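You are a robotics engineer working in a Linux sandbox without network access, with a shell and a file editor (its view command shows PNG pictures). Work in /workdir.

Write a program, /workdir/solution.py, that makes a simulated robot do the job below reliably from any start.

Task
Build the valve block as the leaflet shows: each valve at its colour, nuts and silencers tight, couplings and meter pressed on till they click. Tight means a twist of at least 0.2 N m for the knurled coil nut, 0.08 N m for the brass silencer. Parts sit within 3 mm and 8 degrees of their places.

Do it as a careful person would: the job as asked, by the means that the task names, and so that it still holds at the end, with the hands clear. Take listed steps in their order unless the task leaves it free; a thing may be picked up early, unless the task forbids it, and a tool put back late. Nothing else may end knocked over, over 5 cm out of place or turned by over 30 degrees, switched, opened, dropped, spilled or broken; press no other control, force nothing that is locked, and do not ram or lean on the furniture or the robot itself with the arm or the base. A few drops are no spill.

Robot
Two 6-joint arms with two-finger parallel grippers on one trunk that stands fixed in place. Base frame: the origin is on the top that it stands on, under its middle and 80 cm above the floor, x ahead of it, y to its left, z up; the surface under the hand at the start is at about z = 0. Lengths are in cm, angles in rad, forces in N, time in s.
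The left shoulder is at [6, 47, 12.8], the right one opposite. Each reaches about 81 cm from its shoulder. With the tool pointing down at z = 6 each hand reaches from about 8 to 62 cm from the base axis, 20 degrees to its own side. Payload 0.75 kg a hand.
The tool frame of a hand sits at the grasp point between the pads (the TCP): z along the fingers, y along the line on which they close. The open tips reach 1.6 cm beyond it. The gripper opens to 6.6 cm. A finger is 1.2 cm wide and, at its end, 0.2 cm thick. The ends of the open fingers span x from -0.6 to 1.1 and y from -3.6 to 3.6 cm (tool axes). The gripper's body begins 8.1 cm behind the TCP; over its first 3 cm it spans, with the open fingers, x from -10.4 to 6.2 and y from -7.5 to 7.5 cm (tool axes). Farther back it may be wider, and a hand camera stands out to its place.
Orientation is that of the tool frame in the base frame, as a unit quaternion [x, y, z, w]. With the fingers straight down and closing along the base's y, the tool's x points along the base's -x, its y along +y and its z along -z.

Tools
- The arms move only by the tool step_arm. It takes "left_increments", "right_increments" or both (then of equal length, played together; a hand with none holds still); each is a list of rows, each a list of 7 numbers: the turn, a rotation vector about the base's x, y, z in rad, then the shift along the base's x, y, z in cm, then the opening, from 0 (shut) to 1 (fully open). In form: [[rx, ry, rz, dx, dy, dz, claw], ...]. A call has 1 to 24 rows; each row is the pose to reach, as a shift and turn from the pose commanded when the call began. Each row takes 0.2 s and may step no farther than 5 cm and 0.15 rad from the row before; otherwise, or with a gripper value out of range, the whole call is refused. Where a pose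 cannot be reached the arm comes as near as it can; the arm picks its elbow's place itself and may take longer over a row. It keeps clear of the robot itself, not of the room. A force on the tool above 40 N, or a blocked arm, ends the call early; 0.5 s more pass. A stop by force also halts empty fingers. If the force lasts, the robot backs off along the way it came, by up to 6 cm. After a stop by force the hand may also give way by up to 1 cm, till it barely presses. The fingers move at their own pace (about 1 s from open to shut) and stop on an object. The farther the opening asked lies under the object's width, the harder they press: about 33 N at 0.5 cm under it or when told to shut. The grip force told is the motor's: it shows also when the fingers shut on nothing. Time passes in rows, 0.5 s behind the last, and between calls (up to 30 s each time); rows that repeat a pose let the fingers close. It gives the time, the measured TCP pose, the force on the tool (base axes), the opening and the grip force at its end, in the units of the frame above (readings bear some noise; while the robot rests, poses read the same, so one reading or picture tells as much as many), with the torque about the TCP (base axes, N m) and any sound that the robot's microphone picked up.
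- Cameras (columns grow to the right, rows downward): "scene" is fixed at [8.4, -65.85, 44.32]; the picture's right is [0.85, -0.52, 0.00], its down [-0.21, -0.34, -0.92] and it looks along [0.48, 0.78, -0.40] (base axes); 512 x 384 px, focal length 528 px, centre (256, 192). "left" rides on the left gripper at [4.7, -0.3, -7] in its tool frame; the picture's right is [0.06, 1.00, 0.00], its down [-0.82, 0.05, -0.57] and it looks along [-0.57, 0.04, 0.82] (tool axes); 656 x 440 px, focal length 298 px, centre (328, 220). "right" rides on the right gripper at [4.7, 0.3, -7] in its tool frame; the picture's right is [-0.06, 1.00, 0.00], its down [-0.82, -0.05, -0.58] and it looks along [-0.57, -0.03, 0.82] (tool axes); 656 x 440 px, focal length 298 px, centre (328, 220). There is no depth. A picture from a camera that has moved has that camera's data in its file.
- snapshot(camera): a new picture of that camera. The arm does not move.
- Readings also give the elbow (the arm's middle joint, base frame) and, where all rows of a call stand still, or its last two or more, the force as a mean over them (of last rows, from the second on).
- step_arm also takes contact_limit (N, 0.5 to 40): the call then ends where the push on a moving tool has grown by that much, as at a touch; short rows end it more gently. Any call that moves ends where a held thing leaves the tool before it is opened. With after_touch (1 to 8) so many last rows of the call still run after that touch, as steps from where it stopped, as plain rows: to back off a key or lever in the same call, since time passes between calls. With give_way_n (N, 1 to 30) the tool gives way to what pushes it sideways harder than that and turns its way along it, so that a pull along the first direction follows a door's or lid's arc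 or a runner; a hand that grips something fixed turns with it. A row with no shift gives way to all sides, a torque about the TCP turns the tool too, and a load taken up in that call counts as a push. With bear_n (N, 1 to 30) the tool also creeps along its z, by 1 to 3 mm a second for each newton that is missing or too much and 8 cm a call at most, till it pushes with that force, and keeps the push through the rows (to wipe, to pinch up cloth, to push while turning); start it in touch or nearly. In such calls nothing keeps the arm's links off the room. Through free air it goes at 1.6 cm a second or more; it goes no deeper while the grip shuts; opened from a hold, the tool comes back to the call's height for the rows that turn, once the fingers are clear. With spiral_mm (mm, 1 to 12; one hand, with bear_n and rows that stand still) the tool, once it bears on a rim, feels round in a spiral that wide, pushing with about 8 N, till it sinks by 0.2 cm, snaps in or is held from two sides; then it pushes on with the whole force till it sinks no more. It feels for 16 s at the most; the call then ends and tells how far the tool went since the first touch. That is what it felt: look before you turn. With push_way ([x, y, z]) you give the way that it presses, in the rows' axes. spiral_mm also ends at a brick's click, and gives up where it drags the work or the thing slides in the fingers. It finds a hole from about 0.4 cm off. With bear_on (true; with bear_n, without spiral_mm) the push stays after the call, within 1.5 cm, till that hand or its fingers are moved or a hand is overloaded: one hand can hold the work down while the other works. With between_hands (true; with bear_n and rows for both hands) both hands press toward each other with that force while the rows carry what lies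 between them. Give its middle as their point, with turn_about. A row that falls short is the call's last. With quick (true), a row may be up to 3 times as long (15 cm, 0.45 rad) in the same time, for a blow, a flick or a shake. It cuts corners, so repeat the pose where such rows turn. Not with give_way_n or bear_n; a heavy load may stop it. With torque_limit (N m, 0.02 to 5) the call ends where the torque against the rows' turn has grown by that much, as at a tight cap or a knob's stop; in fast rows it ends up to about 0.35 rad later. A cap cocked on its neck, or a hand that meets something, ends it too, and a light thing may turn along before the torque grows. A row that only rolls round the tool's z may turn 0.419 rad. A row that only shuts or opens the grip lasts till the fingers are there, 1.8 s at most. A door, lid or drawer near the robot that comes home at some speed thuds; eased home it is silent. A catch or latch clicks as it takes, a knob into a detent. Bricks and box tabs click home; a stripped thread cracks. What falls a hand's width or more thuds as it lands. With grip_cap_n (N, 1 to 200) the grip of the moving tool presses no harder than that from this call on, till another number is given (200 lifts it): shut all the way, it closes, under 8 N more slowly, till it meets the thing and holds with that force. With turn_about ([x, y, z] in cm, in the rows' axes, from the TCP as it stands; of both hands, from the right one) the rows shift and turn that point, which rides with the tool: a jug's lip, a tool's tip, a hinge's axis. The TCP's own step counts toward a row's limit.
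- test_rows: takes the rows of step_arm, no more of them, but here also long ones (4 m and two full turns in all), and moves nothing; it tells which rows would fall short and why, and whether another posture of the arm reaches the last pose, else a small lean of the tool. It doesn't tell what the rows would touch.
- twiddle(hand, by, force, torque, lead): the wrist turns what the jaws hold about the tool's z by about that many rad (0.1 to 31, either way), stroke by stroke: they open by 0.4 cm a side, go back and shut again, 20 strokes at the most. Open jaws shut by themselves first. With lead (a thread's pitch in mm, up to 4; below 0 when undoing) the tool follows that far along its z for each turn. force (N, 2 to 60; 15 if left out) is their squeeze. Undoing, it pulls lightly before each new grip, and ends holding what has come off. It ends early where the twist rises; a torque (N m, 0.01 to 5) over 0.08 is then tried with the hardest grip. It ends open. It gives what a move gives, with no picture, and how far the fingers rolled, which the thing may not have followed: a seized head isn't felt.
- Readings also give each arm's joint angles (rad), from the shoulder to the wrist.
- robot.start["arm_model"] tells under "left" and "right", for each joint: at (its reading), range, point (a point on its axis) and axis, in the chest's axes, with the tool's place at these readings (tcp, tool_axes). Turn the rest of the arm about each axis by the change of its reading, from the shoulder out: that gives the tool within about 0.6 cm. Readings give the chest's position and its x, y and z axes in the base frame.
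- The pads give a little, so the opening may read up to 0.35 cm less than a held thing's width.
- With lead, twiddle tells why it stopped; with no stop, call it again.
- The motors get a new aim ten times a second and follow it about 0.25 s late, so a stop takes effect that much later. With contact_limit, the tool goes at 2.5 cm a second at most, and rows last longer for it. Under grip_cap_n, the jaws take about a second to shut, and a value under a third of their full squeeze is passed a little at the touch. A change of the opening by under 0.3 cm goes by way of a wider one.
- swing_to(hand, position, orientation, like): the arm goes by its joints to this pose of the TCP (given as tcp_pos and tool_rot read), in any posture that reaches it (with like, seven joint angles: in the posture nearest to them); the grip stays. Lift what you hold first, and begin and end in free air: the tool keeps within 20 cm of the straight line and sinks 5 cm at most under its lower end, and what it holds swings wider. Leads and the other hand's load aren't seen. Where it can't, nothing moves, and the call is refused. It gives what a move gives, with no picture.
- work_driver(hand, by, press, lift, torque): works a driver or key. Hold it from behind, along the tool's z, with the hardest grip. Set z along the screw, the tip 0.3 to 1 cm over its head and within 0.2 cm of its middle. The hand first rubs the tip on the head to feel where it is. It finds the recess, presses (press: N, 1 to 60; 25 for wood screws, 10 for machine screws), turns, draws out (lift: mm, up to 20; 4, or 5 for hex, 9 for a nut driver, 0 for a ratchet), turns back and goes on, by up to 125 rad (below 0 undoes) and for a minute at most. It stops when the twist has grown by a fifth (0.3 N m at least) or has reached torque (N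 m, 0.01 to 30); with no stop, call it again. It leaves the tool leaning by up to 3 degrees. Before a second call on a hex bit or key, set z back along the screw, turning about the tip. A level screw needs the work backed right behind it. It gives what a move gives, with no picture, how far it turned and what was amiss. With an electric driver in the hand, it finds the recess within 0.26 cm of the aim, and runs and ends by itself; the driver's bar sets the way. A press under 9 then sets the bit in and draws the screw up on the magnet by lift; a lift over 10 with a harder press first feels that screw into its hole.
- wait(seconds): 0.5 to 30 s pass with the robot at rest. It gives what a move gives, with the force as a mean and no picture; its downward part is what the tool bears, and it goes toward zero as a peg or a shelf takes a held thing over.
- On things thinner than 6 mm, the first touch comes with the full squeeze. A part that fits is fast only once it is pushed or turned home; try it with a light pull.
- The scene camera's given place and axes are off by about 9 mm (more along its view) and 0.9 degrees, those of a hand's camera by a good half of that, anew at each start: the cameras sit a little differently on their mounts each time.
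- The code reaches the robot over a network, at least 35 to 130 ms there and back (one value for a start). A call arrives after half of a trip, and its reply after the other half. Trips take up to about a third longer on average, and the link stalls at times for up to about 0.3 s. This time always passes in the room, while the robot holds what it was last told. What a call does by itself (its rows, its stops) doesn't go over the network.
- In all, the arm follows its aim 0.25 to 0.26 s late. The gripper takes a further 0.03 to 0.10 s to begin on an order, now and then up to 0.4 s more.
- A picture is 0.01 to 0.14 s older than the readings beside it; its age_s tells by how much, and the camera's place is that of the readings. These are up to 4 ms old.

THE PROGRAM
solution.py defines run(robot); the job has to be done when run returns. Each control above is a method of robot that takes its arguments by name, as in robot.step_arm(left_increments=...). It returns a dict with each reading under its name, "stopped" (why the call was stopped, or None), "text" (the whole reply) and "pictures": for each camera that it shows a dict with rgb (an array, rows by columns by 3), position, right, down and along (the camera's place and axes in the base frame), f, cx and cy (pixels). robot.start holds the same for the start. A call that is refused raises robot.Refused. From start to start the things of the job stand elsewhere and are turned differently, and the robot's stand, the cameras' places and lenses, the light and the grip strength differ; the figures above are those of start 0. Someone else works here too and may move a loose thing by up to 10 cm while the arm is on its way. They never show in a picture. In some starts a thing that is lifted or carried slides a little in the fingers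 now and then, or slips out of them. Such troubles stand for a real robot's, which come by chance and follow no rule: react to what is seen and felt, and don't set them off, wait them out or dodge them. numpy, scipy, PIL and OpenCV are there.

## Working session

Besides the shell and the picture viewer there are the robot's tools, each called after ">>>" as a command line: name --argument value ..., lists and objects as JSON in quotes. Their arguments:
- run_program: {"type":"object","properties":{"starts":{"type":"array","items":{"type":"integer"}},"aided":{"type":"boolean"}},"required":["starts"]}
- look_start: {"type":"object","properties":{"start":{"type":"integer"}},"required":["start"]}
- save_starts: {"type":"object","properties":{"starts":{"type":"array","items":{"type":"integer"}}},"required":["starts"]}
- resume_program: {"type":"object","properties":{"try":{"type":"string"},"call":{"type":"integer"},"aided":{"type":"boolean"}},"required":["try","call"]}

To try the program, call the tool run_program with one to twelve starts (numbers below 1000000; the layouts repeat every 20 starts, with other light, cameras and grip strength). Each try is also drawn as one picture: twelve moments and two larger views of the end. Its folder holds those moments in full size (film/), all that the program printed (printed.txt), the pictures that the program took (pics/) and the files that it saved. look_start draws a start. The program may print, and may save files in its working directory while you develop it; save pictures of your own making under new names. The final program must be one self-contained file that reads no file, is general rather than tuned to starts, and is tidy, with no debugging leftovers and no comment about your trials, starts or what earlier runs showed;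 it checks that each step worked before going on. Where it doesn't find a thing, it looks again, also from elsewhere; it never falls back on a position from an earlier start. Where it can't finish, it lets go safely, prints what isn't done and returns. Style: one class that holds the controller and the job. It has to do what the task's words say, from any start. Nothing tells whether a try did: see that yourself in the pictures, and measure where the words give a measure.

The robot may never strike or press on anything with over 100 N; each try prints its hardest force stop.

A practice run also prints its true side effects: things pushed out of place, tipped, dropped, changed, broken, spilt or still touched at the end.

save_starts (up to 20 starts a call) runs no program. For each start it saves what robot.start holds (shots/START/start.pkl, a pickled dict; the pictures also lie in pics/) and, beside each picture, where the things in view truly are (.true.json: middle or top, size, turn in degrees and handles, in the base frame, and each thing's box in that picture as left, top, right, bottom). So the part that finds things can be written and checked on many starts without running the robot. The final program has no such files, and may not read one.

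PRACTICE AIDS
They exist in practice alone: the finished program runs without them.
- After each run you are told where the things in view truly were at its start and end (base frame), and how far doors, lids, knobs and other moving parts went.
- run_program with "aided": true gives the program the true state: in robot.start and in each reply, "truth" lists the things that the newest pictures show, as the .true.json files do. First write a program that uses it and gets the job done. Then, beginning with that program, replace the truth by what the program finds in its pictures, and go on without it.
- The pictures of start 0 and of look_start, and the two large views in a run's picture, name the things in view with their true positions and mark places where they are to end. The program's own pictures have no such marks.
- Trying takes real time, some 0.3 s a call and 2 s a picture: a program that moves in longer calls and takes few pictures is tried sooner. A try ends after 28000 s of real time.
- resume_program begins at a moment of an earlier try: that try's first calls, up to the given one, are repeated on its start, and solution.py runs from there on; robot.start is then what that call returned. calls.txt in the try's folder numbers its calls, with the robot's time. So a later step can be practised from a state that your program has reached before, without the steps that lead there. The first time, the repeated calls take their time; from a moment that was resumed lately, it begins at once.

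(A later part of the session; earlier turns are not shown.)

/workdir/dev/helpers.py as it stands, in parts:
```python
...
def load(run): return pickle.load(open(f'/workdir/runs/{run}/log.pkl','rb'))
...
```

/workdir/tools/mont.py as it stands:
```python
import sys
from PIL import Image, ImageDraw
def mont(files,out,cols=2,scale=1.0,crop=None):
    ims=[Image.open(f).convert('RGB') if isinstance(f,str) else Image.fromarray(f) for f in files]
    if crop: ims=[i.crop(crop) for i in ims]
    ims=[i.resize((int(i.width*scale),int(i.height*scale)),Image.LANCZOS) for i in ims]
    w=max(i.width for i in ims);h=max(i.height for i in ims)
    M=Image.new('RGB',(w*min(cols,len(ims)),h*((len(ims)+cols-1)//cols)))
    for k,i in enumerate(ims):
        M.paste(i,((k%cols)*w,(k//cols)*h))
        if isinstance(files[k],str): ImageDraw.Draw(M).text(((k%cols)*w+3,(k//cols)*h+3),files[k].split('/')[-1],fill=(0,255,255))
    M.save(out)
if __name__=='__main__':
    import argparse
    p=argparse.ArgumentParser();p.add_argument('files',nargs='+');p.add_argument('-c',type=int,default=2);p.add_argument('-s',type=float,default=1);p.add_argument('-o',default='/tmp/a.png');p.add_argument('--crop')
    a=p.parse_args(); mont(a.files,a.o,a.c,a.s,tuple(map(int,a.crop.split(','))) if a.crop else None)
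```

```bash
cd /workdir; cat src/g_stock.py
```

```text
    # ------------------------------------------------------------ the loose parts

    def levels_at(self, point):
        """The heights on which a part at this place may rest."""
        levels, on_bench = [], apply(inv(self.base @ self.bench), point)
        for surface in (BLOCK, RACK, MAT, BOARD, TABLE):
            distance = outside(surface, point if surface is BLOCK else on_bench)
            if distance < 1:
                levels.append(surface[4])
            if distance < -1.9:
                return levels

    def middle_of(self, part):
        return apply(self.base @ part.place, part.kind.middle)

    def is_taken(self, point, parts):
        return any(norm((self.middle_of(part) - point)[:2]) < 0.5 + part.kind.width / 2 for part in parts)

    def sight_part(self, view, kind, near, radius, others=(), thorough=True):
        """The best fit of a kind within a radius of a place, or None."""
        fits = [identify(view, kind, spot, self.levels_at(spot), thorough)
                for spot in spots([view], kind, self.scene, near, [2 * radius + 6] * 2)
                if norm((spot - near)[:2]) < radius and not self.is_taken(spot, others)]
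        return max(fits, key=lambda found: found.merit, default=None)

    def part_from(self, kind, found):
        """A loose part from its fit. One that nearly stands upright is taken to stand."""
        frame = found.pose
        if kind is COIL or kind is GASKET:
            frame = max(frame, frame @ pose((np.pi, 0, 0), 2 * kind.middle), key=lambda either: either[2, 2])
        stands = tilt_of(frame) < 6 * DEG
        if stands:
            frame = at(*apply(frame, kind.middle)[:2], found.level, 0 if kind is METER else yaw_of(frame))
        return SimpleNamespace(kind=kind, place=inv(self.base) @ frame, level=found.level, stands=stands, merit=found.merit)

    def clear_views(self, views, spot):
        """The views that show a spot whole, the nearest first."""
        bodies = [shape.planes for shape in self.scene if shape.planes is not None]
        views = [view for view in views if len(in_sight(view, spot + ring(1.7, 0, corners=8))) == 8
                 and not any(behind(planes, view.camera[:3, 3], spot[None])[0] for planes in bodies)]
        return sorted(views, key=lambda view: norm(view.camera[:3, 3] - spot) ** 2 / (view.camera[2, 3] - spot[2]))

    def missing(self, kind):
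        return sum(seat.kind is kind for seat in self.seats) - sum(part.kind is kind for part in self.loose)

    def take_stock(self, views):
        """Lists the loose parts that the views show."""
        for view in views:
            self.frame_view(view)
        self.loose = []
        kinds = {seat.kind.name: seat.kind for seat in self.seats}.values()
        area = apply(self.base, (35, 0, 0)), (58, 112)
        candidates = [(kind, spot, self.clear_views(views, spot)) for kind in kinds
                      for spot in spots(views, kind, self.scene, *area)
                      if not self.is_taken(spot, [other for other in self.ruled_out if other.kind is kind])]
        for rank, thorough, least in ((0, False, 0.6), (0, True, 0.52), (1, True, 0.52), (2, True, 0.35)):
            fits = [(kind, self.sight_part(view, kind, spot, 1.8, thorough=thorough)) for kind, spot, clear in candidates
                    if self.missing(kind) and not self.is_taken(spot, self.loose)
                    for view in (clear[rank:rank + 1] if least > 0.5 else clear[:rank + 1])]
            parts = [self.part_from(kind, found) for kind, found in fits if found and found.merit > least]
            for part in sorted(parts, key=lambda part: -part.merit):
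                if self.missing(part.kind) and not self.is_taken(self.middle_of(part), self.loose):
                    self.loose.append(part)

    def search(self, kind):
        """Looks over the bench, and then from other places, till no part of a kind is missing."""
        views = []
        for stations in SURVEYS:
            for hand in sorted(self.hands, key=lambda hand: hand.parked):
                hand.opening = FULL_OPENING
                views += self.survey(hand, stations)
            self.take_stock(views)
            if not self.missing(kind):
                return

    def choose(self, seat):
        """The loose part that is handiest for a seat."""
        if self.missing(seat.kind):
            self.search(seat.kind)
        shoulders = [apply(self.base, hand.arm.points[1]) for hand in self.hands_for(seat)]
        parts = [part for part in self.loose if part.kind is seat.kind]
        if not parts:
            raise Setback("it isn't in sight")
        return min(parts, key=lambda part: (part.level != BLOCK[4], norm(shoulders - self.middle_of(part), axis=1).min()))

    def look_again(self, hand, part):
        """Fixes a part's pose from close by, or from above if it has been moved."""
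        others = [other for other in self.loose if other is not part]
        middle = self.middle_of(part)
        found = self.sight_part(self.look(hand), part.kind, middle, 2.8, others)
        for yaw in (0, -60):
            if not found or found.merit < 0.42:
                hand.opening = FULL_OPENING
                found = self.sight_part(self.view_of(hand, middle, yaw, 10, 0, 26), part.kind, middle, 13, others)
        if not found or found.merit < 0.42:
            self.ruled_out.append(part)
            self.loose = others
            raise Setback("it is no longer where it was seen")
        vars(part).update(vars(self.part_from(part.kind, found)))

    # ------------------------------------------------------------ planning

    def obstacles(self, near, without=None):
        """The manifold and the loose parts round a place, as one solid."""
        model = self.scene + [shape for part in self.loose if part is not without
                              for shape in placed(part.kind.model, self.base @ part.place)]
        return solid([shape for shape in model if shape is model[0] or norm((shape.points.mean(0) - near)[:2]) < 17])

    def ground(self):
        return solid(placed([box(*surface, -9) for surface in (MAT, BOARD, TABLE)], self.base @ self.bench))

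    def strain(self, hand, tool):
        """A cost that grows toward the end of the arm's reach and with an unusual yaw of the hand."""
        distance = stretch(hand.arm, inv(self.base) @ tool)
        yaw = np.arctan2(-tool[0, 1], tool[1, 1])
        return 0.15 * max(0, distance - 55) + 0.25 * abs(wrapped(yaw + 0.3 * hand.side)) if distance < REACH else np.inf

    @staticmethod
    def crowding(room):
        """A cost for the room that is left beside the hand."""
        return 4 * max(0, 0.9 - room) ** 2 if room > -0.1 else np.inf

    @staticmethod
    def grip_on(kind, spin=0.0, pitch=0.0):
        """The tool's pose in the axes of a part that it holds. A threaded part is held on the wrist's axis."""
        ahead = 0.05 if kind.torque else 0.3
        return pointing(UP * (kind.tips + TIPS - PADS), spin, pitch) @ at(-ahead, 0, -PADS)

    def hands_for(self, seat):
        """The hands that reach a seat."""
        tool = inv(self.base) @ at(*seat.place[:2], seat.peg + 0.6) @ self.grip_on(seat.kind)
        hands = sorted(self.hands, key=lambda hand: stretch(hand.arm, tool))
        return hands[:1] + [hand for hand in hands[1:] if stretch(hand.arm, tool) < max(EASY_REACH, stretch(hands[0].arm, tool) + 0.3)]

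    def plan_seating(self, hand, seat, grip):
        """The cost of putting a part on its seat with this grip, and the part's pose there."""
        around = solid([shape for shape in self.scene if norm((shape.points.mean(0) - seat.place)[:2]) > 2])
        spin = np.arctan2(-grip[0, 1], grip[1, 1])
        best = np.inf, None
        for yaw in [0] if seat.kind.keyed else np.array([0, 30, -30, 60, -60, 90, -90]) * DEG - spin:
            goal = at(*seat.place, yaw)
            tool, hover = goal @ grip, at(*seat.place[:2], seat.peg + 0.4, yaw) @ grip
            cost = 0.5 * abs(wrapped(yaw + spin))
            if cost < best[0] and self.angles_for(hand, hover) is not None and self.angles_for(hand, tool) is not None:
                cost += self.crowding(gap(gripper(seat.kind.width + 1), raised(tool, 0.9 - min(0.9, seat.kind.tips)), around) + 0.3)
                best = min(best, (cost, goal), key=lambda option: option[0])
        return best

    def plan_grip(self, part, seat):
        """The best hand and grip for a loose part, and whether that grip takes it straight to its seat."""
        kind, frame, able = part.kind, self.base @ part.place, self.hands_for(seat)
        level_spin = 0 if part.stands else np.arctan2(frame[2, 1], frame[2, 0])
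        spins = np.arange(0, 360, 15) * DEG + level_spin if kind.round else np.arange(4) * np.pi / 2
        options = []
        for spin, pitch in product(spins, np.arange(-150, 151, 10)):
            grip = self.grip_on(kind, spin, pitch * DEG)
            tool, lengthwise = frame @ grip, not kind.round and abs(np.sin(spin)) > 0.5
            if tool[2, 2] > -np.cos(48 * DEG) or abs(tool[2, 1]) > np.sin(26 * DEG):
                continue
            for hand in self.hands:
                direct = part.stands and pitch == 0 and not lengthwise and any(hand is other for other in able)
                cost = self.strain(hand, tool @ at(z=-STANDOFF)) + self.strain(hand, tool) + 2 * abs(tool[2, 1])
                cost += (0 if direct else 3) + 0.04 * abs(pitch) + 0.6 * (pitch < 0) + 3 * lengthwise
                if not hand.parked and norm(self.tool(hand)[:3, 3] - tool[:3, 3]) < 10:
                    cost += min(0.6, norm(twist(self.tool(hand), tool)[:3]))
                options.append(SimpleNamespace(cost=cost, hand=hand, grip=grip, direct=direct,
                                               width=kind.width + 1.1 * lengthwise))
        around, ground = self.obstacles(frame[:3, 3], part), self.ground()
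        best, seatings = SimpleNamespace(cost=np.inf), {}
        for plan in sorted(options, key=lambda option: option.cost):
            if plan.cost >= best.cost:
                break
            plan.opening = min(plan.width + 2, FULL_OPENING)
            shape = gripper(plan.opening)
            too_deep = max(0, 0.05 - gap(shape, frame @ plan.grip, ground))
            plan.grip = plan.grip @ at(z=-too_deep)
            tool = frame @ plan.grip
            if too_deep > 0.45 or gap(shape, tool, ground) < -0.05:
                continue
            plan.cost += self.crowding(gap(shape, tool, around)) + 2 * too_deep
            if plan.cost >= best.cost or any(self.angles_for(plan.hand, tool @ at(z=-back)) is None for back in (0, STANDOFF)):
                continue
            if plan.direct:
                key = (plan.hand.name, kind.keyed and plan.grip.tobytes())
                if key not in seatings:
                    seatings[key] = self.plan_seating(plan.hand, seat, plan.grip)[0]
                plan.direct = seatings[key] < np.inf
                plan.cost += min(seatings[key], 3)
            if plan.cost < best.cost:
                best = plan
        if best.cost == np.inf:
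            raise Setback("no hand can get at it")
        return best

    def free_spots(self, kind, margin):
        """Places on the mat, or else on the table, where a part can be put down, each with a cost."""
        x, y = np.mgrid[-19:14:0.5, -28:28.1:1.5].reshape(2, -1)
        on_bench = np.c_[x, y, np.where(x < BOARD[0], TABLE[4], MAT[4])]
        points = apply(self.base @ self.bench, on_bench)
        edge = np.where(x < BOARD[0], outside(BOARD, on_bench) - 2.5, -outside(MAT, on_bench))
        block = np.minimum(outside(BLOCK, points), outside(RACK, on_bench)) - kind.width / 2
        others = np.min([np.full(len(x), 9.0)] + [norm((points - self.middle_of(part))[:, :2], axis=1) - part.kind.width / 2
                                                  for part in self.loose + self.ruled_out], 0) - kind.width / 2
        costs = 2 * (x < BOARD[0]) + 0.7 * sum((want + margin - room).clip(0) for want, room in ((2, edge), (1.2, block), (3, others)))
        usable = (edge > 1.3) & (block > 0.8) & (others > 1.2) & (apply(inv(self.base), points)[:, 0] > 14)
        return points[usable], costs[usable]

    def plan_rest(self, hand, seat):
        """The pose in which to put the held part down: upright if that can be, and in reach for its seat."""
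        kind, held, taker = hand.held.kind, hand.held.pose, self.hands_for(seat)[0]
        lean = np.arctan2(-held[0, 2], -held[2, 2])
        pitches = {np.clip(lean, low * DEG, high * DEG) for low, high in ((-36, 53), (-30, 47), (-20, 35), (-8, 20))}
        stances = [(pitch, 2 * abs(lean - pitch) / kind.steady) for pitch in pitches if abs(lean - pitch) <= kind.steady]
        stances += [(pitch, 12) for pitch in lean + np.array([-1, 1]) * np.pi / 2 if -38 * DEG < pitch < 54 * DEG]
        points, costs = self.free_spots(kind, 0 if abs(lean) < 45 * DEG else 1.2)
        for other, height in ((taker, 9), (hand, 7)):
            reaches = norm(apply(inv(self.base), points) + UP * (height - WRIST[2]) - other.arm.points[1], axis=1)
            costs = costs + 0.08 * (reaches - 50).clip(0) + 1.5 * (reaches - EASY_REACH).clip(0)
        spread = [index for rank, index in enumerate(np.argsort(costs)[:240]) if rank < 6 or rank % 8 == 0]
        options = []
        for (pitch, effort), yaw in product(stances, np.arange(-180, 180, 15) * DEG):
            turn = pointing((0, 0, 0), yaw, pitch) @ held
            turn = at(*-turn[:2, 3], -foot_of(kind, turn)) @ turn
            for index in spread:
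                frame = at(*points[index]) @ turn
                cost = costs[index] + effort + self.strain(hand, raised(frame @ inv(held), 4))
                options.append((cost + 2 * kind.keyed * abs(yaw_of(frame)), frame))
        ground, shape, best = self.ground(), gripper(round(hand.held.width + 1.6, 1)), (np.inf, None)
        for cost, frame in sorted(options, key=lambda option: option[0]):
            if cost >= best[0]:
                break
            tool = frame @ inv(held)
            if gap(shape, tool, ground) > -0.3 and all(self.angles_for(hand, raised(tool, up)) is not None for up in (0, 4)):
                around = self.obstacles(frame[:3, 3])
                cost += self.crowding(min(gap(shape, tool, around), gap(kind.solid, frame, around) + 0.2))
                best = min(best, (cost, frame), key=lambda option: option[0])
        if best[1] is None:
            raise Setback("there is no free spot for it")
        return best[1]
```

```bash
cd /workdir; cat src/h_work.py
```

```text
    # ------------------------------------------------------------ taking and putting down

    def close_in(self, hand, kind, frame, level, grip, width):
        """Centres the open fingers on a part by eye, shuts them and checks the hold."""
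        tool = frame @ grip
        for last in (False, False, True):
            self.settle(hand, tool)
            view = self.look(hand)
            found = max((fit_resting(view, kind, frame @ at(yaw=spin * DEG), level, (14, 8, 4, 3, 2)) for spin in kind.spins),
                        key=lambda found: found.score)
            if found.score < 0.33:
                raise Setback("it isn't between the fingers")
            middle = apply(found.pose, kind.middle)
            turn = 0 if kind.round else twist(frame, found.pose)[2]
            shift = at(*middle, turn) @ at(*-apply(frame, kind.middle))
            frame, tool = shift @ frame, shift @ tool
            miss = twist(np.eye(4), inv(view.tool) @ tool)
            if last or np.all(np.abs(miss[2:]) < [5 * DEG, 0.16 if kind.torque else 0.3, 0.35, 0.25]):
                break
        if np.any(np.abs(miss[3:]) > [0.6, 0.9, 0.5]):
            raise Setback("the fingers don't get round it")
        self.set_fingers(hand, 0)
        if not -0.5 < self.width(hand) - width < 0.3:
            self.set_fingers(hand, width + 2)
            raise Setback("the fingers didn't get hold of it")
        spin = twist(np.eye(4), inv(frame) @ found.pose)[2] if len(kind.spins) > 1 else 0
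        return SimpleNamespace(kind=kind, pose=at(miss[3], 0, miss[5]) @ inv(grip) @ at(yaw=spin), width=self.width(hand))

    def pick(self, seat):
        """Picks up a part for a seat. Gives the hand, and whether the part can go straight there."""
        self.base[2, 3] = inv(self.bench)[2, 3]
        part = self.choose(seat)
        for looks in range(4):
            plan = self.plan_grip(part, seat)
            hand, frame = plan.hand, self.base @ part.place
            standoff = frame @ plan.grip @ at(z=-STANDOFF)
            way = twist(self.tool(hand), standoff)
            hand.opening = plan.opening
            if looks and norm(way[3:]) < 2.5 and norm(way[:3]) < 20 * DEG:
                break
            self.travel(hand, standoff)
            self.look_again(hand, part)
        else:
            raise Setback("the pictures don't agree on how it lies")
        tool = frame @ plan.grip
        self.move(hand, self.reading_for(hand, tool @ at(z=-2.6)), pace=1.5)
        self.settle(hand, tool @ at(z=-2.6), 0.25, 0.5, 2)
        self.move(hand, self.reading_for(hand, tool), pace=1)
        hand.held = self.close_in(hand, part.kind, frame, part.level, plan.grip, plan.width)
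        self.loose = [other for other in self.loose if other is not part]
        self.lift(hand, 4.5)
        return hand, plan.direct

    def check_hold(self, hand, view):
        """Sees whether the held part has slid across the pads, along the fingers, or turned between them."""
        kind, held, fixed = hand.held.kind, hand.held.pose, 0.002
        spin = 0.02 if not kind.round or len(kind.spins) > 1 else fixed / 4
        sight, axes = [(view, inv(hand.camera), view.hidden)], pose(held[:3, :3].T, kind.middle)
        guesses = [(0.0, fixed / 4, 0.3, fixed, 0), (0.03, fixed / 4, fixed, 0.3, 0), (0.03, fixed / 4, fixed, 0.3, 0.45),
                   (0.08, 0.1, 0.3, 0.3, 0.2)]
        fits = [(doubt, fit(sight, kind.model, held, [fixed / 4, turn, spin, across, 0.1, along], (14, 8, 4, 3, 2),
                            raised(held, start), axes)) for doubt, turn, across, along, start in guesses]
        _, found = max(fits, key=lambda option: option[1].score - option[0])
        if found.score > 0.35:
            hand.held.pose = found.pose

    def watch(self, hand, search=False):
        """Measures the held part and the manifold in one picture; gives that, and whether it showed the manifold."""
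        view = self.look(hand)
        self.check_hold(hand, view)
        view.hidden = view.hidden | silhouette(view, hand.held.kind.model, inv(hand.camera) @ hand.held.pose, 4)
        return view, self.follow_manifold(view, search)

    def release(self, hand, height=STANDOFF):
        hand.held = None
        self.set_fingers(hand, self.width(hand) + 1.5, rows=3)
        self.lift(hand, height)

    def put_down(self, hand, seat):
        """Puts the held part on a free spot, for the other hand or for a better grip."""
        kind = hand.held.kind
        for _ in range(4):
            frame = self.plan_rest(hand, seat)
            level = foot_of(kind, frame)
            self.travel(hand, self.drawn_in(hand, raised(frame @ inv(hand.held.pose) @ at(-2), 7)))
            spot = SimpleNamespace(kind=kind, place=inv(self.base) @ frame, level=level, stands=True, merit=1)
            view, _ = self.watch(hand)
            if norm((self.base @ spot.place - frame)[:2, 3]) > 1.5:
                continue
            area = np.vstack([ring(radius, level, *frame[:2, 3]) for radius in np.linspace(0.3, kind.width / 2 + 0.3, 5)])
            pixels = in_sight(view, area[outside(BLOCK, area) > 0.8])
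            if len(pixels) < 10 or likeness(view, "bench", pixels[None]).mean() > 0.8:
                break
            self.ruled_out.append(spot)
        else:
            raise Setback("there is no free spot for it")
        turn = pose(frame[:3, :3])
        tool = at(*frame[:2, 3], level - foot_of(kind, turn)) @ turn @ inv(hand.held.pose)
        self.move(hand, self.reading_for(hand, raised(tool, 3.5)), self.reading_for(hand, raised(tool, 1.3)), pace=2)
        self.settle(hand, raised(tool, 1.3), 0.2, 0.4, 2)
        self.move(hand, self.reading_for(hand, tool), pace=0.6)
        if self.tool(hand)[2, 3] > tool[2, 3] + 0.15:
            self.settle(hand, tool, 0.5, 0.15, 2)
        spot.stands = tilt_of(frame) < 60 * DEG
        spot.place = inv(self.base) @ (at(*frame[:2, 3], level, yaw_of(frame)) if spot.stands else frame)
        self.loose.append(spot)
        self.release(hand)

    # ------------------------------------------------------------ fitting

    def held_pose(self, hand):
        return self.tool(hand) @ hand.held.pose

    def refind_manifold(self, hand):
        """Looks for the manifold from farther off, as it has been moved."""
        for stance in ((0, 15, 0, 30), (-50, 15, 0, 32), (0, 25, -20, 36)):
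            view = self.view_of(hand, (-2, 0, 0), *stance)
            if self.follow_manifold(view, search=True):
                return
        raise Setback("the manifold isn't in sight")

    def align(self, hand, goal):
        """Brings the held part to a pose over the manifold, by eye."""
        for _ in range(4):
            self.settle(hand, goal @ inv(hand.held.pose), 0.1, 0.25, 3)
            self.watch(hand)
            if norm((self.held_pose(hand) - goal)[:2, 3]) < 0.12:
                return

    def start_on_peg(self, hand, seat):
        """Carries the held part to its peg and feels it on; tells whether that worked."""
        for _ in range(3):
            goal = self.plan_seating(hand, seat, inv(hand.held.pose))[1]
            if goal is None:
                return False
            hover = raised(goal, seat.peg + 0.4 - seat.place[2])
            self.travel(hand, self.overhead(hand, hover @ inv(hand.held.pose)))
            before = self.tool(hand)
            if not self.watch(hand, search=True)[1]:
                self.refind_manifold(hand)
            elif norm((self.tool(hand) - before)[:3, 3]) < 1.5:
                break
        self.clicked = False
        for spiral in (3, 5, 5) if seat.kind.torque else (4, 6, 6):
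            if hand.held.pose[2, 2] > -np.cos(6 * DEG):
                return False
            tool = hover @ inv(hand.held.pose)
            self.move(hand, self.reading_for(hand, self.drawn_in(hand, raised(tool, 1.5))), pace=2.5)
            self.move(hand, self.reading_for(hand, raised(tool, 0.2)), pace=1)
            self.align(hand, hover)
            self.bear(hand, 6, np.zeros((2, 6)), spiral_mm=spiral)
            self.watch(hand)
            foot = self.held_pose(hand)[:3, 3]
            if self.clicked or foot[2] < seat.peg - 0.22 and norm(foot[:2] - seat.place[:2]) < 0.45:
                return True
            if not self.move(hand, self.shouldered(hand, hand.angles, 1.2), pace=0.4, contact_limit=11) and seat.kind.torque:
                return True
            self.lift(hand, max(0.5, seat.peg + 0.6 - self.held_pose(hand)[2, 3]))
        return False

    def slide_home(self, hand, seat):
        """Slides the held part down its stud, and wiggles it over the dowel where it catches."""
        for wiggle in (0, 0, 4, 8):
            frame = self.held_pose(hand)
            height, yaw = frame[2, 3] - seat.place[2], 0 if seat.kind.keyed else yaw_of(frame)
            if height < 0.3:
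                break
            if height > 1.3 and not wiggle:
                tool = at(*seat.place, yaw) @ inv(hand.held.pose)
                self.move(hand, *(self.reading_for(hand, raised(tool, up)) for up in np.linspace(height, 0.2, 4)[1:]), pace=0.6)
            else:
                turns = wiggle * DEG * np.sin(np.arange(12) * np.pi / 5).clip(-1, 1) * (np.arange(12) < 10)
                self.bear(hand, 5, np.outer(turns + yaw - yaw_of(frame), np.eye(6)[2]))
            self.watch(hand)
        return True

    def press_home(self, hand, seat):
        """Presses the held part on, ever harder, till it clicks."""
        for force in (10, 13, 16):
            if not self.clicked:
                self.bear(hand, force)
        return self.clicked

    def regrip(self, hand, seat, frame, yaw):
        """Takes hold of a part that is on its peg, from above it."""
        kind = seat.kind
        grip = self.grip_on(kind, yaw - yaw_of(frame))
        if self.tool(hand)[2, 3] > (frame @ grip)[2, 3] + 1.2:
            self.settle(hand, raised(frame @ grip, 1.8), 0.25, 0.5, 3)
            self.move(hand, self.reading_for(hand, frame @ grip), pace=1)
        hand.held = self.close_in(hand, kind, frame, frame[2, 3], grip, kind.width)

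    def wind_back(self, hand, seat, height):
        """Lets go of a threaded part, rolls the wrist back and takes hold again."""
        hand.held = None
        self.set_fingers(hand, seat.kind.width + 1.4)
        if seat.place[2] < 1:
            self.lift(hand, 2.5)
        self.roll(hand, -STROKE, 0.4)
        tool = self.tool(hand)
        self.regrip(hand, seat, at(*seat.place[:2], height), np.arctan2(-tool[0, 1], tool[1, 1]))

    def tighten(self, hand, needed, idle):
        """Turns on in small steps while the torque grows; gives the most that it bore beyond the idle torque."""
        most = 0.0
        for _ in range(9):
            if most > 1.25 * needed + 0.02 or hand.aim[5] > STROKE + 0.05:
                break
            self.roll(hand, hand.aim[5] + 0.04 + 0.25 * needed, 0.03)
            most = max(most, self.twisting(hand) - idle)
        return most

    def screw_home(self, hand, seat):
        """Screws the held part down stroke by stroke; tells whether it is tight."""
        kind, idle, height = seat.kind, 0.04, self.held_pose(hand)[2, 3]
        height = np.clip(height, seat.place[2], seat.peg - 0.44)
        for _ in range(16):
            start = hand.angles[5]
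            pace = 0.3 if height > seat.place[2] + 0.25 else 0.15
            if not self.roll(hand, STROKE, pace, torque_limit=0.03 + 0.6 * kind.torque):
                torque = self.tighten(hand, kind.torque, idle)
                if torque >= kind.torque * 1.05:
                    print(f"   {torque:.2f} N m")
                    return True
            height = max(seat.place[2], height - kind.pitch * (hand.angles[5] - start) / (2 * np.pi))
            self.wind_back(hand, seat, height)
        return False

    def inspect(self, hand, seat):
        """From above a seat, the pose in which a part sits on its peg; None where there is none."""
        kind, view = seat.kind, self.look(hand)
        clear, hidden = view.hidden, silhouette(view, kind.model, inv(view.camera) @ at(*seat.place), 6)
        view.hidden = clear | hidden
        self.follow_manifold(view)
        spin = 0.05 if not kind.round or len(kind.spins) > 1 else 0.0005
        heights = np.arange(seat.place[2], seat.peg - 0.2, 0.5)
        fits = [fit([(view, inv(view.camera), clear)], kind.model, at(*seat.place[:2], height, turn * DEG),
                    [0.002, 0.002, spin, 0.006, 0.006, 0.3], (6, 4, 2)) for height in heights for turn in kind.spins]
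        found = max(fits, key=lambda found: found.score - 0.01 * found.pose[2, 3])
        return found.pose if found.score > 0.45 and found.pose[2, 3] > seat.place[2] - 0.45 else None

    def return_to(self, seat):
        """Takes a hand over a seat and grips the part that is on its peg; None where there is none."""
        hand = self.hands_for(seat)[0]
        spins = [0, np.pi / 2, -np.pi / 2] if seat.kind is METER else [0]
        grip = min((self.grip_on(seat.kind, spin) for spin in spins), key=lambda grip: self.plan_seating(hand, seat, grip)[0])
        goal = self.plan_seating(hand, seat, grip)[1]
        if goal is None:
            raise Setback("no hand reaches the seat")
        hand.opening = min(seat.kind.width + 1.4, FULL_OPENING)
        self.travel(hand, self.overhead(hand, goal @ grip))
        frame = self.inspect(hand, seat)
        if frame is None:
            return None
        tool = (frame if seat.kind.keyed else goal) @ grip
        self.move(hand, self.reading_for(hand, at(*frame[:2, 3] - goal[:2, 3], frame[2, 3] - tool[2, 3] + grip[2, 3] + 1.8) @ tool), pace=2)
        self.regrip(hand, seat, frame, np.arctan2(-tool[0, 1], tool[1, 1]))
        return hand

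    def bring(self, seat):
        """Gets a loose part onto a seat's peg, putting it down on the way as often as need be."""
        for _ in range(7):
            hand, direct = self.pick(seat)
            if direct and self.start_on_peg(hand, seat):
                return hand
            self.put_down(hand, seat)
        raise Setback("it doesn't go on")

    def fill(self, seat):
        """Fits the part of one seat and checks it; tells whether that was done."""
        kind = seat.kind
        drive_home = self.screw_home if kind.torque else self.press_home if kind.clicks else self.slide_home
        for attempt in range(7):
            on_peg = False
            try:
                hand = attempt and self.return_to(seat) or self.bring(seat)
                on_peg = True
                fast = drive_home(hand, seat)
                self.release(hand)
                frame = self.inspect(hand, seat)
                if frame is None:
                    raise Setback("it isn't to be seen on its peg")
                if not fast or frame[2, 3] > seat.place[2] + 0.27 or not kind.round and abs(yaw_of(frame)) > 7 * DEG:
                    raise Setback("it isn't home")
                self.scene = self.scene + placed(kind.model, at(*seat.place, yaw_of(frame)), 0.5)
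                return True
            except (Setback, self.robot.Refused) as trouble:
                print(f"{kind.name}: {trouble}")
                self.let_go(seat, on_peg)
        return False

    def let_go(self, seat, on_peg):
        """Frees the hands after a setback; a part that is being carried is put down first."""
        for hand in self.hands:
            if hand.held and not on_peg:
                with suppress(Setback, self.robot.Refused):
                    self.put_down(hand, seat)
            if not hand.parked:
                with suppress(Setback, self.robot.Refused):
                    self.release(hand)

    def run(self):
        try:
            self.take_stock(self.calibrate())
            while self.seats and self.fill(self.seats[0]):
                print(f"{self.seats.pop(0).kind.name} fitted")
        except (Setback, self.robot.Refused) as trouble:
            print(trouble)
        for hand in self.hands:
            with suppress(Setback, self.robot.Refused):
                if not hand.parked:
                    self.park(hand)
        print("Not done: " + ", ".join(seat.kind.name for seat in self.seats) if self.seats else "The valve block is built.")


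def run(robot):
    ValveBlockJob(robot).run()
```

```bash
cd /workdir; ls dev tools runs | head -80; cat dev/h.py; cat dev/helpers.py; cat dev/x.py | head -120
```

```text
dev:
__pycache__
all.py
ba.py
basic.py
h.py
helpers.py
kin0.py
src_old
survey.pkl
vis0.py
x.py

runs:
002_start2
003_start0
004_start0
005_start0
006_start0
007_start100
007_start101
007_start102
007_start103
007_start104
007_start105
007_start106
007_start107
007_start108
007_start109
007_start110
007_start111
008_start0
008_start103
009_start0
010_start9
011_start29
011_start9
012_start29
012_start9
013_start29
014_start29
015_start122
015_start123
015_start124
015_start126
015_start128
015_start130
015_start131
015_start132
015_start133
015_start135
015_start136
015_start139

tools:
__pycache__
ba0.py
ba1.py
ba2.py
close.py
col.py
col2.py
conv.py
d1.py
d2.py
d3.py
f0.py
f1.py
f2.py
f3.py
k5.py
k6.py
kin1.py
kin2.py
kin3.py
kin4.py
lay.py
m1.py
m2.py
m3.py
"dev helpers: loads the source pieces into one namespace"
import glob,pickle,sys,os,time
_src=os.environ.get('SRC') or '/workdir/dev/all.py'
if not os.environ.get('SRC'):
    _t=''.join(open(f).read() for f in sorted(glob.glob('/workdir/src/*.py')))
    if not os.path.exists(_src) or open(_src).read()!=_t: open(_src,'w').write(_t)
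exec(compile(open(_src).read(),_src,'exec'))
exec(open('/workdir/dev/helpers.py').read())
sys.path.insert(0,'/workdir/tools')
from mont import mont
np.set_printoptions(precision=2,suppress=True,linewidth=200)
def draw(view,frame,edges,sc=2,im=None,gamma=.7):
    if im is None: im=cv2.resize((255*(np.clip(view.image,0,255)/255.)**gamma).astype(np.uint8),None,fx=sc,fy=sc,interpolation=cv2.INTER_CUBIC)
    for u,e,w in zip(project(view,apply(frame,edges.points)),edges.miss,edges.sharp):
        cv2.circle(im,(int((u[0]+.5)*sc),int((u[1]+.5)*sc)),1,(0,255,0) if abs(e)<.9 and w>.3 else (255,0,255) if w>.3 else (0,120,255),-1)
    return im
def load(run): return pickle.load(open(f'/workdir/runs/{run}/log.pkl','rb'))
def views(run):
    D=load(run); V=[]
    for d in D['views']:
        v=SimpleNamespace(**d); v.image=v.image.astype(np.float32); v.hidden=silhouette(v,fingers(v.width),inv(v.eye),4); V.append(v)
    return D,V
NAMES={'valve gasket':GASKET,'solenoid coil':COIL,'knurled coil nut':NUT,'outlet coupling':COUPLING,'brass silencer':SILENCER,**{k.name:k for k in VALVES.values()}}
KINDS={k.name:k for k in [*NAMES.values(),METER]}
def wviews(run):
    D,V=views(run); H={}
    for hand in('left','right'):
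        G=np.vstack([colours_at(v,np.array([[x,y,0] for x in(-5.5,-3.5,-1.5,2.4) for y in(-9,-3,3,9)])) for v in V[:20] if v.hand==hand]); G=G[G.max(1)<235]
        H[hand]=SimpleNamespace(name=hand,white=np.median(G/G.mean(1,keepdims=True),0))
    for v in V: v.hand=H[v.hand]
    T={}
    for v in V:
        for t in v.truth or []:
            if not any(k[0]==t['name'] and norm(np.array(k[1])-t['centre'])<.8 for k in T): T[t['name'],tuple(t['centre'])]=t
    D['truth']=list(T.values())
    for t in D['truth']: t['c']=apply(D['base'],t['centre']); t['kind']=NAMES.get(t['name'],METER if 'meter' in t['name'] else None)
    return D,V
RUNS=sorted(r.split('/')[-1] for r in glob.glob('/workdir/runs/015_*'))
from h import *
import functools
class Proxy:
    def __init__(p,robot): p.robot=robot; p.start=robot.start; p.Refused=robot.Refused; p.n=0; p.last=None
    def __getattr__(p,name):
        def f(**k):
            r=getattr(p.robot,name)(**k); p.n+=1; p.last=r; return r
        return f
class X(ValveBlockJob):
    def __init__(s,robot,resume=None):
        robot=Proxy(robot); s.log=[]; s.tag=''; s.calls=[]
        if resume:
            d=pickle.load(open(resume,'rb')); robot.n=d.pop('n'); vars(s).update(d); s.robot=robot
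        else: super().__init__(robot)
    def checkpoint(s,name,**extra):
        pickle.dump(dict(n=s.robot.n,reply={k:v for k,v in s.reply.items() if k!='pictures'},base=s.base,scene=s.scene,hands=s.hands,**extra),open(name+'.pkl','wb')); print('CHECKPOINT',name,s.robot.n)
    def call(s,hand,control,/,**k):
        r=super().call(hand,control,**k); n=hand.name
        s.calls.append(dict(n=s.robot.n,hand=n,t=r['t'],angles=hand.angles,aim=hand.aim,F=r[n+'_ft_force'],M=r[n+'_moment'],opt={a:b for a,b in k.items() if 'incr' not in a},stopped=r['stopped'],tag=s.tag)); return r
    def true(s,name,near):
        c=apply(inv(s.base),near); T=[t for t in s.robot.last.get('truth',[]) if name in t['name']]
        if T: t=min(T,key=lambda t:norm(t['centre']-c)); print('   TRUE',t['name'],t['centre'],t['yaw'],t['tilt'],np.array(t['foot_top_z'])-4.5)
    def look(s,hand):
        v=super().look(hand); s.log.append(v); v.tag=s.tag; v.truth=s.robot.last.get('truth'); return v
    def save(s):
        L=[]
        for v in s.log:
            d=dict(vars(v)); d['image']=v.image.round().clip(0,255).astype(np.uint8); d['hand']=v.hand.name; d['eye']=v.hand.camera; d.pop('hidden'); L.append(d)
        pickle.dump(dict(base=s.base,start=s.robot.start,views=L,calls=s.calls,arms={h.name:h.arm for h in s.hands}),open('log.pkl','wb'))
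    def goto(s,hand,T,**k): return s.move(hand,s.angles_for(hand,T),**k)
    def park(s,hand): s.goto(hand,s.base@pointing([22,38*hand.side,25]))
    def setup(s,hands):
        for h in s.hands: s.park(h)
        for h in hands:
            V=[]
            for x,y,p in((20,28,0),(31,32,0),(41,30,12),(38,12,15),(29,10,0)):
                s.goto(h,s.base@pointing([x,y*h.side,23],0,p*DEG)); V.append(s.look(h))
            print('camera',s.calibrate_camera(h,V),twist(h.mount,h.camera))
            for v in V[::-1]:
                s.frame_view(v)
                if s.sight_manifold(v,True): h.sightings.append((v.angles,v.tool)); s.calibrate_arms()
            for yaw,pi,ro,dist in((0,0,0,24),(0,28,0,23),(0,10,-25,26),(-55,0,0,23),(-100,28,0,28)):
                T=pointing([0,0,0],yaw*h.side*DEG,pi*DEG,ro*h.side*DEG); T[:3,3]=np.array([-2,0,0])-T[:3,:3]@(np.array([-.2,0,.98])*dist+[4.7,0,-7]); T[2,3]=max(T[2,3],13.5)
                while s.angles_for(h,T) is None: w=s.base[:3,:3]@wrist_offset(h.arm,inv(s.base)@T); T[:2,3]-=w[:2]/norm(w[:2])
                s.goto(h,T); v=s.look(h); t=v.tool; ok=s.sight_manifold(v,True); d=twist(t,v.tool); print(ok,d[:3]/DEG,d[3:])
                if ok: h.sightings.append((v.angles,v.tool)); s.calibrate_arms()
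            print(inv(s.base)[:3,3],yaw_of(s.base)/DEG,h.errors[:6]/DEG)
            s.park(h)
    def seen(s,h):
        v=s.look(h); ok=s.sight_manifold(v); assert ok; return v
    def extra(s): return [l for l in s.reply['text'].split('\n') if not l.startswith(('left_','right_','chest','t:','left joints','right joints','stopped'))]
    def settle(s,h,T,tol=(.12,.15),tries=6,verbose=True):
        goal=s.angles_for(h,T); es=[]
        for k in range(tries+1):
            e=twist(s.tool(h),T); es.append(e[3:])
            if norm(e[3:5])<tol[0] and abs(e[5])<tol[1] and norm(e[:3])<1.2*DEG or k==tries: break
            d=goal-h.angles; d=np.where(abs(d)>.1*DEG,d*.8,0)
            s.move(h,h.angles+d)
        if verbose: print('  settle',*es)
    def part(s,v,name,guess,spread=None,reaches=(14,8,5,3,2)):
        return fit([(v,inv(v.camera),v.hidden)],MODELS[name],guess,spread or [.1*DEG,.1*DEG,.3,1,1,.01],reaches)
    def grip(s,h,o,n=1,**k):
        h.opening=float(np.clip(o/6.6,0,1)); s.play(h,[h.aim]*n,**k)
    def state(s,h,tag=''):
        r=s.reply; print(tag,'t',r['t'],'F',r[h.name+'_ft_force'],'M',r[h.name+'_moment'],'w',s.width(h),r[h.name+'_gripper_force'],'lag',(h.angles-h.aim)/DEG,r['stopped'] or '',s.extra() or '')
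    def pick(s,h,name,P,yaw,tip,width):
        G=lambda P:at(*P[:3,3],yaw_of(P) if 'valve' in name or name=='gasket' else 0)@pointing([0,0,tip+1.55],yaw)@at(-.3 if name=='gasket' else 0)
        T=raised(G(P),5.5); up=T.copy(); up[2,3]=13; h.opening=min(1,(width+2)/6.6)
        while s.angles_for(h,up) is None: w=s.base[:3,:3]@wrist_offset(h.arm,inv(s.base)@up); up[:2,3]-=w[:2]/norm(w[:2])
        s.move(h,s.angles_for(h,up),s.angles_for(h,T))
        s.tag=name+' pre'; v=s.look(h); r=s.part(v,name,P); print(name,'score',round(r.score,2),twist(P,r.pose)[3:],'arrive',twist(s.tool(h),T)[3:]); P=r.pose
        s.goto(h,raised(G(P),2),pace=1.5); s.settle(h,raised(G(P),2),(.25,.5),2)
        s.goto(h,G(P),pace=1); s.settle(h,G(P),(.15,.15),4)
        s.tag=name+' at'; v=s.look(h); r=s.part(v,name,P); print(' at score',round(r.score,2),twist(P,r.pose)[3:],'in hand',(inv(v.tool)@r.pose)[:3,3]); held=inv(v.tool)@r.pose
        s.grip(h,0); s.state(h,'shut')
        s.move(h,s.shouldered(h,h.angles,1.2),s.angles_for(h,raised(G(P),4)),pace=1.5); s.move(h,s.angles_for(h,up)); s.state(h,'up')
        return s.inhand(h,name,held)[0]
    def inhand(s,h,name,held,v=None):
        s.tag=name+' held'; v=v or s.look(h)
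        r=fit([(v,inv(h.camera),v.hidden)],MODELS[name],held,[3*DEG]*3+[.5]*3 if 'valve' in name or name=='gasket' else [.05*DEG]*2+[.3,.3,.3,.004],(16,8,4,3,2)); d=twist(pose((0,np.pi,0)),r.pose)
        print(' held score',round(r.score,2),d[:3]/DEG,d[3:]); return r.pose,v
    def measure(s,h,name,held):
        s.tag=name+' fit'; v=s.look(h); held,_=s.inhand(h,name,held,v); v.hidden=v.hidden|silhouette(v,MODELS[name],inv(h.camera)@held,4); t=v.tool; ok=s.follow_manifold(v); P=v.tool@held
        print('  part at',P[:3,3],'rot',twist(np.eye(4),P)[:3]/DEG,'block',ok,'drift',twist(t,v.tool)[3:]); s.true(name,P[:3,3]); return held,P,twist(t,v.tool)
    def hover(s,h,name,held,seat,tol=.1,tries=5):
        T=seat@inv(held); up=T.copy(); up[2,3]=max(12,T[2,3]+1); s.goto(h,up); s.goto(h,raised(T,1.5)); s.goto(h,raised(T,.4),pace=1); s.settle(h,T,(.2,.3),3)
        for k in range(tries):
            held,P,dr=s.measure(h,name,held); e=twist(P,seat)
            if norm(e[3:5])<tol: break
            s.settle(h,seat@inv(held),(tol*.8,.3),3)
        return held,P
    def raw(s,h,rows,**k):
        start=forward(h.arm,h.aim)[0]; p0=s.tool(h)
        s.call(h,'step_arm',**{h.name+'_increments':[[*map(float,r),h.opening] for r in rows]},**k); s.state(h,str(k)); print('   moved',twist(p0,s.tool(h))[3:])
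    def roll(s,h,to,step=.4,**k):
        a=h.aim.copy(); b=a.copy(); b[5]=to; n=int(np.ceil(abs(to-a[5])/step)); p0=s.tool(h); q0=h.angles[5]
        axis=forward(h.arm,a)[0][:3,2]*np.sign(forward(h.arm,a)[1][:3,5]@forward(h.arm,a)[0][:3,2])
        s.play(h,[a+(b-a)*(i+1)/n for i in range(n)],**k); s.state(h,'roll '+str(k)); print('   rolled',round(h.angles[5]-q0,2),'moved',twist(p0,s.tool(h))[3:])
    def probe(s,h):
        "finds the commanded pose by going up and down"
        pass
    def release(s,h,w):
        h.aim=h.angles; s.grip(h,w,3); s.state(h,'open')
        T=s.tool(h); s.move(h,s.shouldered(h,h.angles,1),*[s.angles_for(h,raised(T,z)) for z in np.arange(2.5,12-T[2,3],2.5)],pace=2); s.tag='after'; return s.look(h)
    def tw(s,h,**k):
        p0=s.tool(h); s.call(h,'twiddle',hand=h.name,**k); s.state(h,str(k)); d=twist(p0,s.tool(h)); print('   moved',d[:3]/DEG,d[3:]); h.aim=h.angles
```

```bash
cd /workdir; cat tools/sv.py; cat tools/plan.py; ls runs/015_start100 runs/015_start100/pics | head -40; df -h . | tail -1; du -sh runs
```

```text
import sys,pickle; sys.path.insert(0,'/workdir/tools')
from mont import mont
import cv2,numpy as np
L=pickle.load(open('/workdir/runs/'+sys.argv[1]+'/log.pkl','rb'))['views']
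if len(sys.argv)==2: print([(i,v['tag']) for i,v in enumerate(L)]); sys.exit()
idx=eval(sys.argv[2]); cols=int(sys.argv[3]); sc=float(sys.argv[4])
crop=tuple(map(int,sys.argv[5].split(','))) if len(sys.argv)>5 else None
ims=[]
for i in idx:
    im=(255*(L[i]['image']/255.)**.75).astype(np.uint8)
    if crop: im=im[crop[1]:crop[3],crop[0]:crop[2]].copy()
    im=cv2.resize(im,None,fx=sc,fy=sc,interpolation=cv2.INTER_CUBIC if sc>1 else cv2.INTER_AREA)
    cv2.putText(im,f"{i} {L[i]['tag']}",(3,14),0,0.5,(0,255,255),1); ims.append(im)
mont(ims,'/tmp/a.png',cols)
"dry run of the stock taking and the planners on the recorded surveys"
import sys; sys.path.insert(0,'/workdir/dev')
from h import *
for r in RUNS[int(sys.argv[1]):int(sys.argv[2])]:
    D,V=wviews(r); s=ValveBlockJob(SimpleNamespace(start=D['start'])); s.base=D['base']; s.bench=inv(s.base); s.frame_view=lambda v:None
    for h in s.hands: h.parked=True
    t0=time.process_time(); s.take_stock(V[:20]); t1=time.process_time(); out=[]
    print(r,inv(s.base)[:2,3],len(s.loose),'parts; min merit',round(min(p.merit for p in s.loose),2),f'{t1-t0:.0f}s')
    while s.seats:
        seat=s.seats[0]; o=seat.kind.name[:4]+':'
        try:
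          for n in range(5):
            if s.missing(seat.kind): o+='MISSING'; break
            part=s.choose(seat); p=s.plan_grip(part,seat); h=p.hand; held=inv(p.grip); s.loose=[q for q in s.loose if q is not part]; T=s.base@part.place@p.grip
            lean=np.arctan2(-held[0,2],-held[2,2])/DEG; o+=f" {h.name[0]}{np.arctan2(-T[0,1],T[1,1])/DEG:.0f}"+(f"p{lean:.0f}" if abs(lean)>1 else '')+(f"t{tilt_of(s.base@part.place)/DEG:.0f}" if not part.stands else '')
            if p.direct:
                c,g=s.plan_seating(h,seat,p.grip); T=g@p.grip; y=np.arctan2(-T[0,1],T[1,1])/DEG; o+=(f">{y:.0f}" if abs(y)>1 else '')+(f'({p.cost:.1f})' if p.cost>2 else ''); break
            h.held=SimpleNamespace(kind=seat.kind,pose=held,width=p.width); f=s.plan_rest(h,seat); h.held=None; lv=foot_of(seat.kind,f); st=tilt_of(f)<60*DEG
            o+=f"@{f[0,3]:.1f},{f[1,3]:.0f}"+(f"t{tilt_of(f)/DEG:.0f}" if tilt_of(f)>.02 else '')
            s.loose.append(SimpleNamespace(kind=seat.kind,place=inv(s.base)@(at(*f[:2,3],lv,yaw_of(f)) if st else f),level=lv,stands=st,merit=1))
        except Setback as e: o+=' !!'+str(e)
        s.scene=s.scene+placed(seat.kind.model,at(*seat.place),.5); s.seats.pop(0); out.append(o)
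    print('   ',' | '.join(out),f'{time.process_time()-t1:.0f}s',flush=True)
/dev/vda        252G  3.7G   78G   5% /
1.9G	runsls: cannot access 'runs/015_start100': No such file or directory
ls: cannot access 'runs/015_start100/pics': No such file or directory
```

```bash
cd /workdir; ls runs/014_start29 runs/014_start29/pics | head -40; head -20 runs/014_start29/calls.txt; cat runs/014_start29/solution.py | tail -50; python - <<'E'
import pickle
D=pickle.load(open('/workdir/runs/014_start29/log.pkl','rb'))
print(D['views'][0]['truth'][:3] if D['views'][0]['truth'] else None)
print(D['start'].keys())
E
```

```text
runs/014_start29:
calls.txt
film
film.png
log.pkl
pics
printed.txt
solution.py

runs/014_start29/pics:
132_right.json
132_right.png
134_right.json
134_right.png
137_right.json
137_right.png
142_right.json
142_right.png
148_right.json
148_right.png
150_right.json
150_right.png
152_right.json
152_right.png
155_right.json
155_right.png
157_right.json
157_right.png
159_right.json
159_right.png
162_right.json
162_right.png
163_right.json
163_right.png
166_right.json
166_right.png
175_right.json
175_right.png
180_right.json
180_right.png
1 3.2 s step_arm
2 5.4 s step_arm
3 6.8 s step_arm
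4 6.8 s snapshot
5 8.2 s step_arm
6 8.3 s snapshot
7 10.1 s step_arm
8 10.1 s snapshot
9 11.5 s step_arm
10 11.6 s snapshot
11 13.8 s step_arm
12 13.9 s snapshot
13 15.8 s step_arm
14 15.8 s snapshot
15 17.7 s step_arm
16 17.8 s snapshot
17 20.5 s step_arm
18 20.6 s snapshot
19 23.4 s step_arm
20 23.5 s snapshot
import sys; sys.path.insert(0,'/workdir/dev')
from x import *
def run(robot):
    s=X(robot,'/workdir/runs/012_start29/stack.pkl'); L,h=s.hands
    s.scene=s.scene+placed(MODELS['gasket'],at())+placed(MODELS['yellow valve'],at(z=.6))+placed(MODELS['coil'],at(z=3.2))
    def bear(h,name,held,f,sp=0):
        s.raw(h,[[0]*6]*(2 if sp else 8),bear_n=f,**({'spiral_mm':sp} if sp else {})); h.aim=h.angles; print('   keys',[k for k in s.reply if not k.startswith(('left','right'))]); return s.measure(h,name,held)
    def see(h,name,g):
        s.tag='screw'; v=s.look(h); hid=v.hidden; v.hidden=hid|silhouette(v,MODELS[name],inv(v.camera)@g,6); t=v.tool; ok=s.follow_manifold(v); v.hidden=hid
        r=max([fit([(v,inv(v.camera),v.hidden)],MODELS[name],g@at(yaw=y),[1e-3,1e-3,.3,.01,.01,.3],(8,4,2)) for y in (0,.35,.7)],key=lambda r:r.score)
        print('   block',ok,'drift',twist(t,v.tool)[3:],'tool',v.tool[:3,3],'axis',v.tool[:2,2]/DEG,name,r.pose[:3,3],round(r.score,2)); s.true(name,g[:3,3]); return r.pose[2,3]
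    try:
        for (x,y),Y in(((8.1,-11.5),0),((1.2,-20.6),-6)):
            held=s.pick(h,'coupling',at(x,y,-2.2),0,1.0,1.6)
            held,P=s.hover(h,'coupling',held,at(-4.6,Y,1.42+.4),tries=3)
            bear(h,'coupling',held,6 if Y==0 else 20,4)
            for f in((10,15,20,28) if Y==0 else ()): bear(h,'coupling',held,f)
            s.release(h,3); see(h,'coupling',at(-4.6,Y,.3))
        held=s.pick(h,'silencer',at(-5.8,-22.2,-2.2),0,.5,1.8)
        held,P=s.hover(h,'silencer',held,at(-4.1,-11.8,.81+.4),tries=3)
        held,P,_=bear(h,'silencer',held,5,3); z=.35
        for k in range(6):
            s.roll(h,2.9,step=.12,torque_limit=.07); stop=s.reply['stopped']; z=see(h,'silencer',at(-4.1,-11.8,z))
            if stop: break
            s.grip(h,3.); s.roll(h,-2.9); z=see(h,'silencer',at(-4.1,-11.8,z))
            T=s.tool(h); T=pointing([-4.1,-11.8,z+.9+1.55],yaw_of(T@pose((0,np.pi,0)))); s.settle(h,T,(.08,.3),4); s.grip(h,0); s.state(h,'shut')
        for k in range(8):
            if h.aim[5]>2.95: break
            s.roll(h,h.aim[5]+.05,step=.025); see(h,'silencer',at(-4.1,-11.8,z))
            if abs(s.reply['right_moment'][2])>.3: break
        s.release(h,3); s.park(h); h=L
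        held=s.pick(h,'meter',at(5.7,18.7,-2.2),-90*DEG,1.7,4.0)
        held,P=s.hover(h,'meter',held,at(-1.5,11.8,1.42+.4),tries=3)
        bear(h,'meter',held,6,4)
        for f in(10,15,20,28): bear(h,'meter',held,f)
        s.release(h,5.5); see(h,'meter',at(-1.5,11.8,.3))
    finally: s.save()Traceback (most recent call last):
  File "<stdin>", line 3, in <module>
KeyError: 'truth'
```

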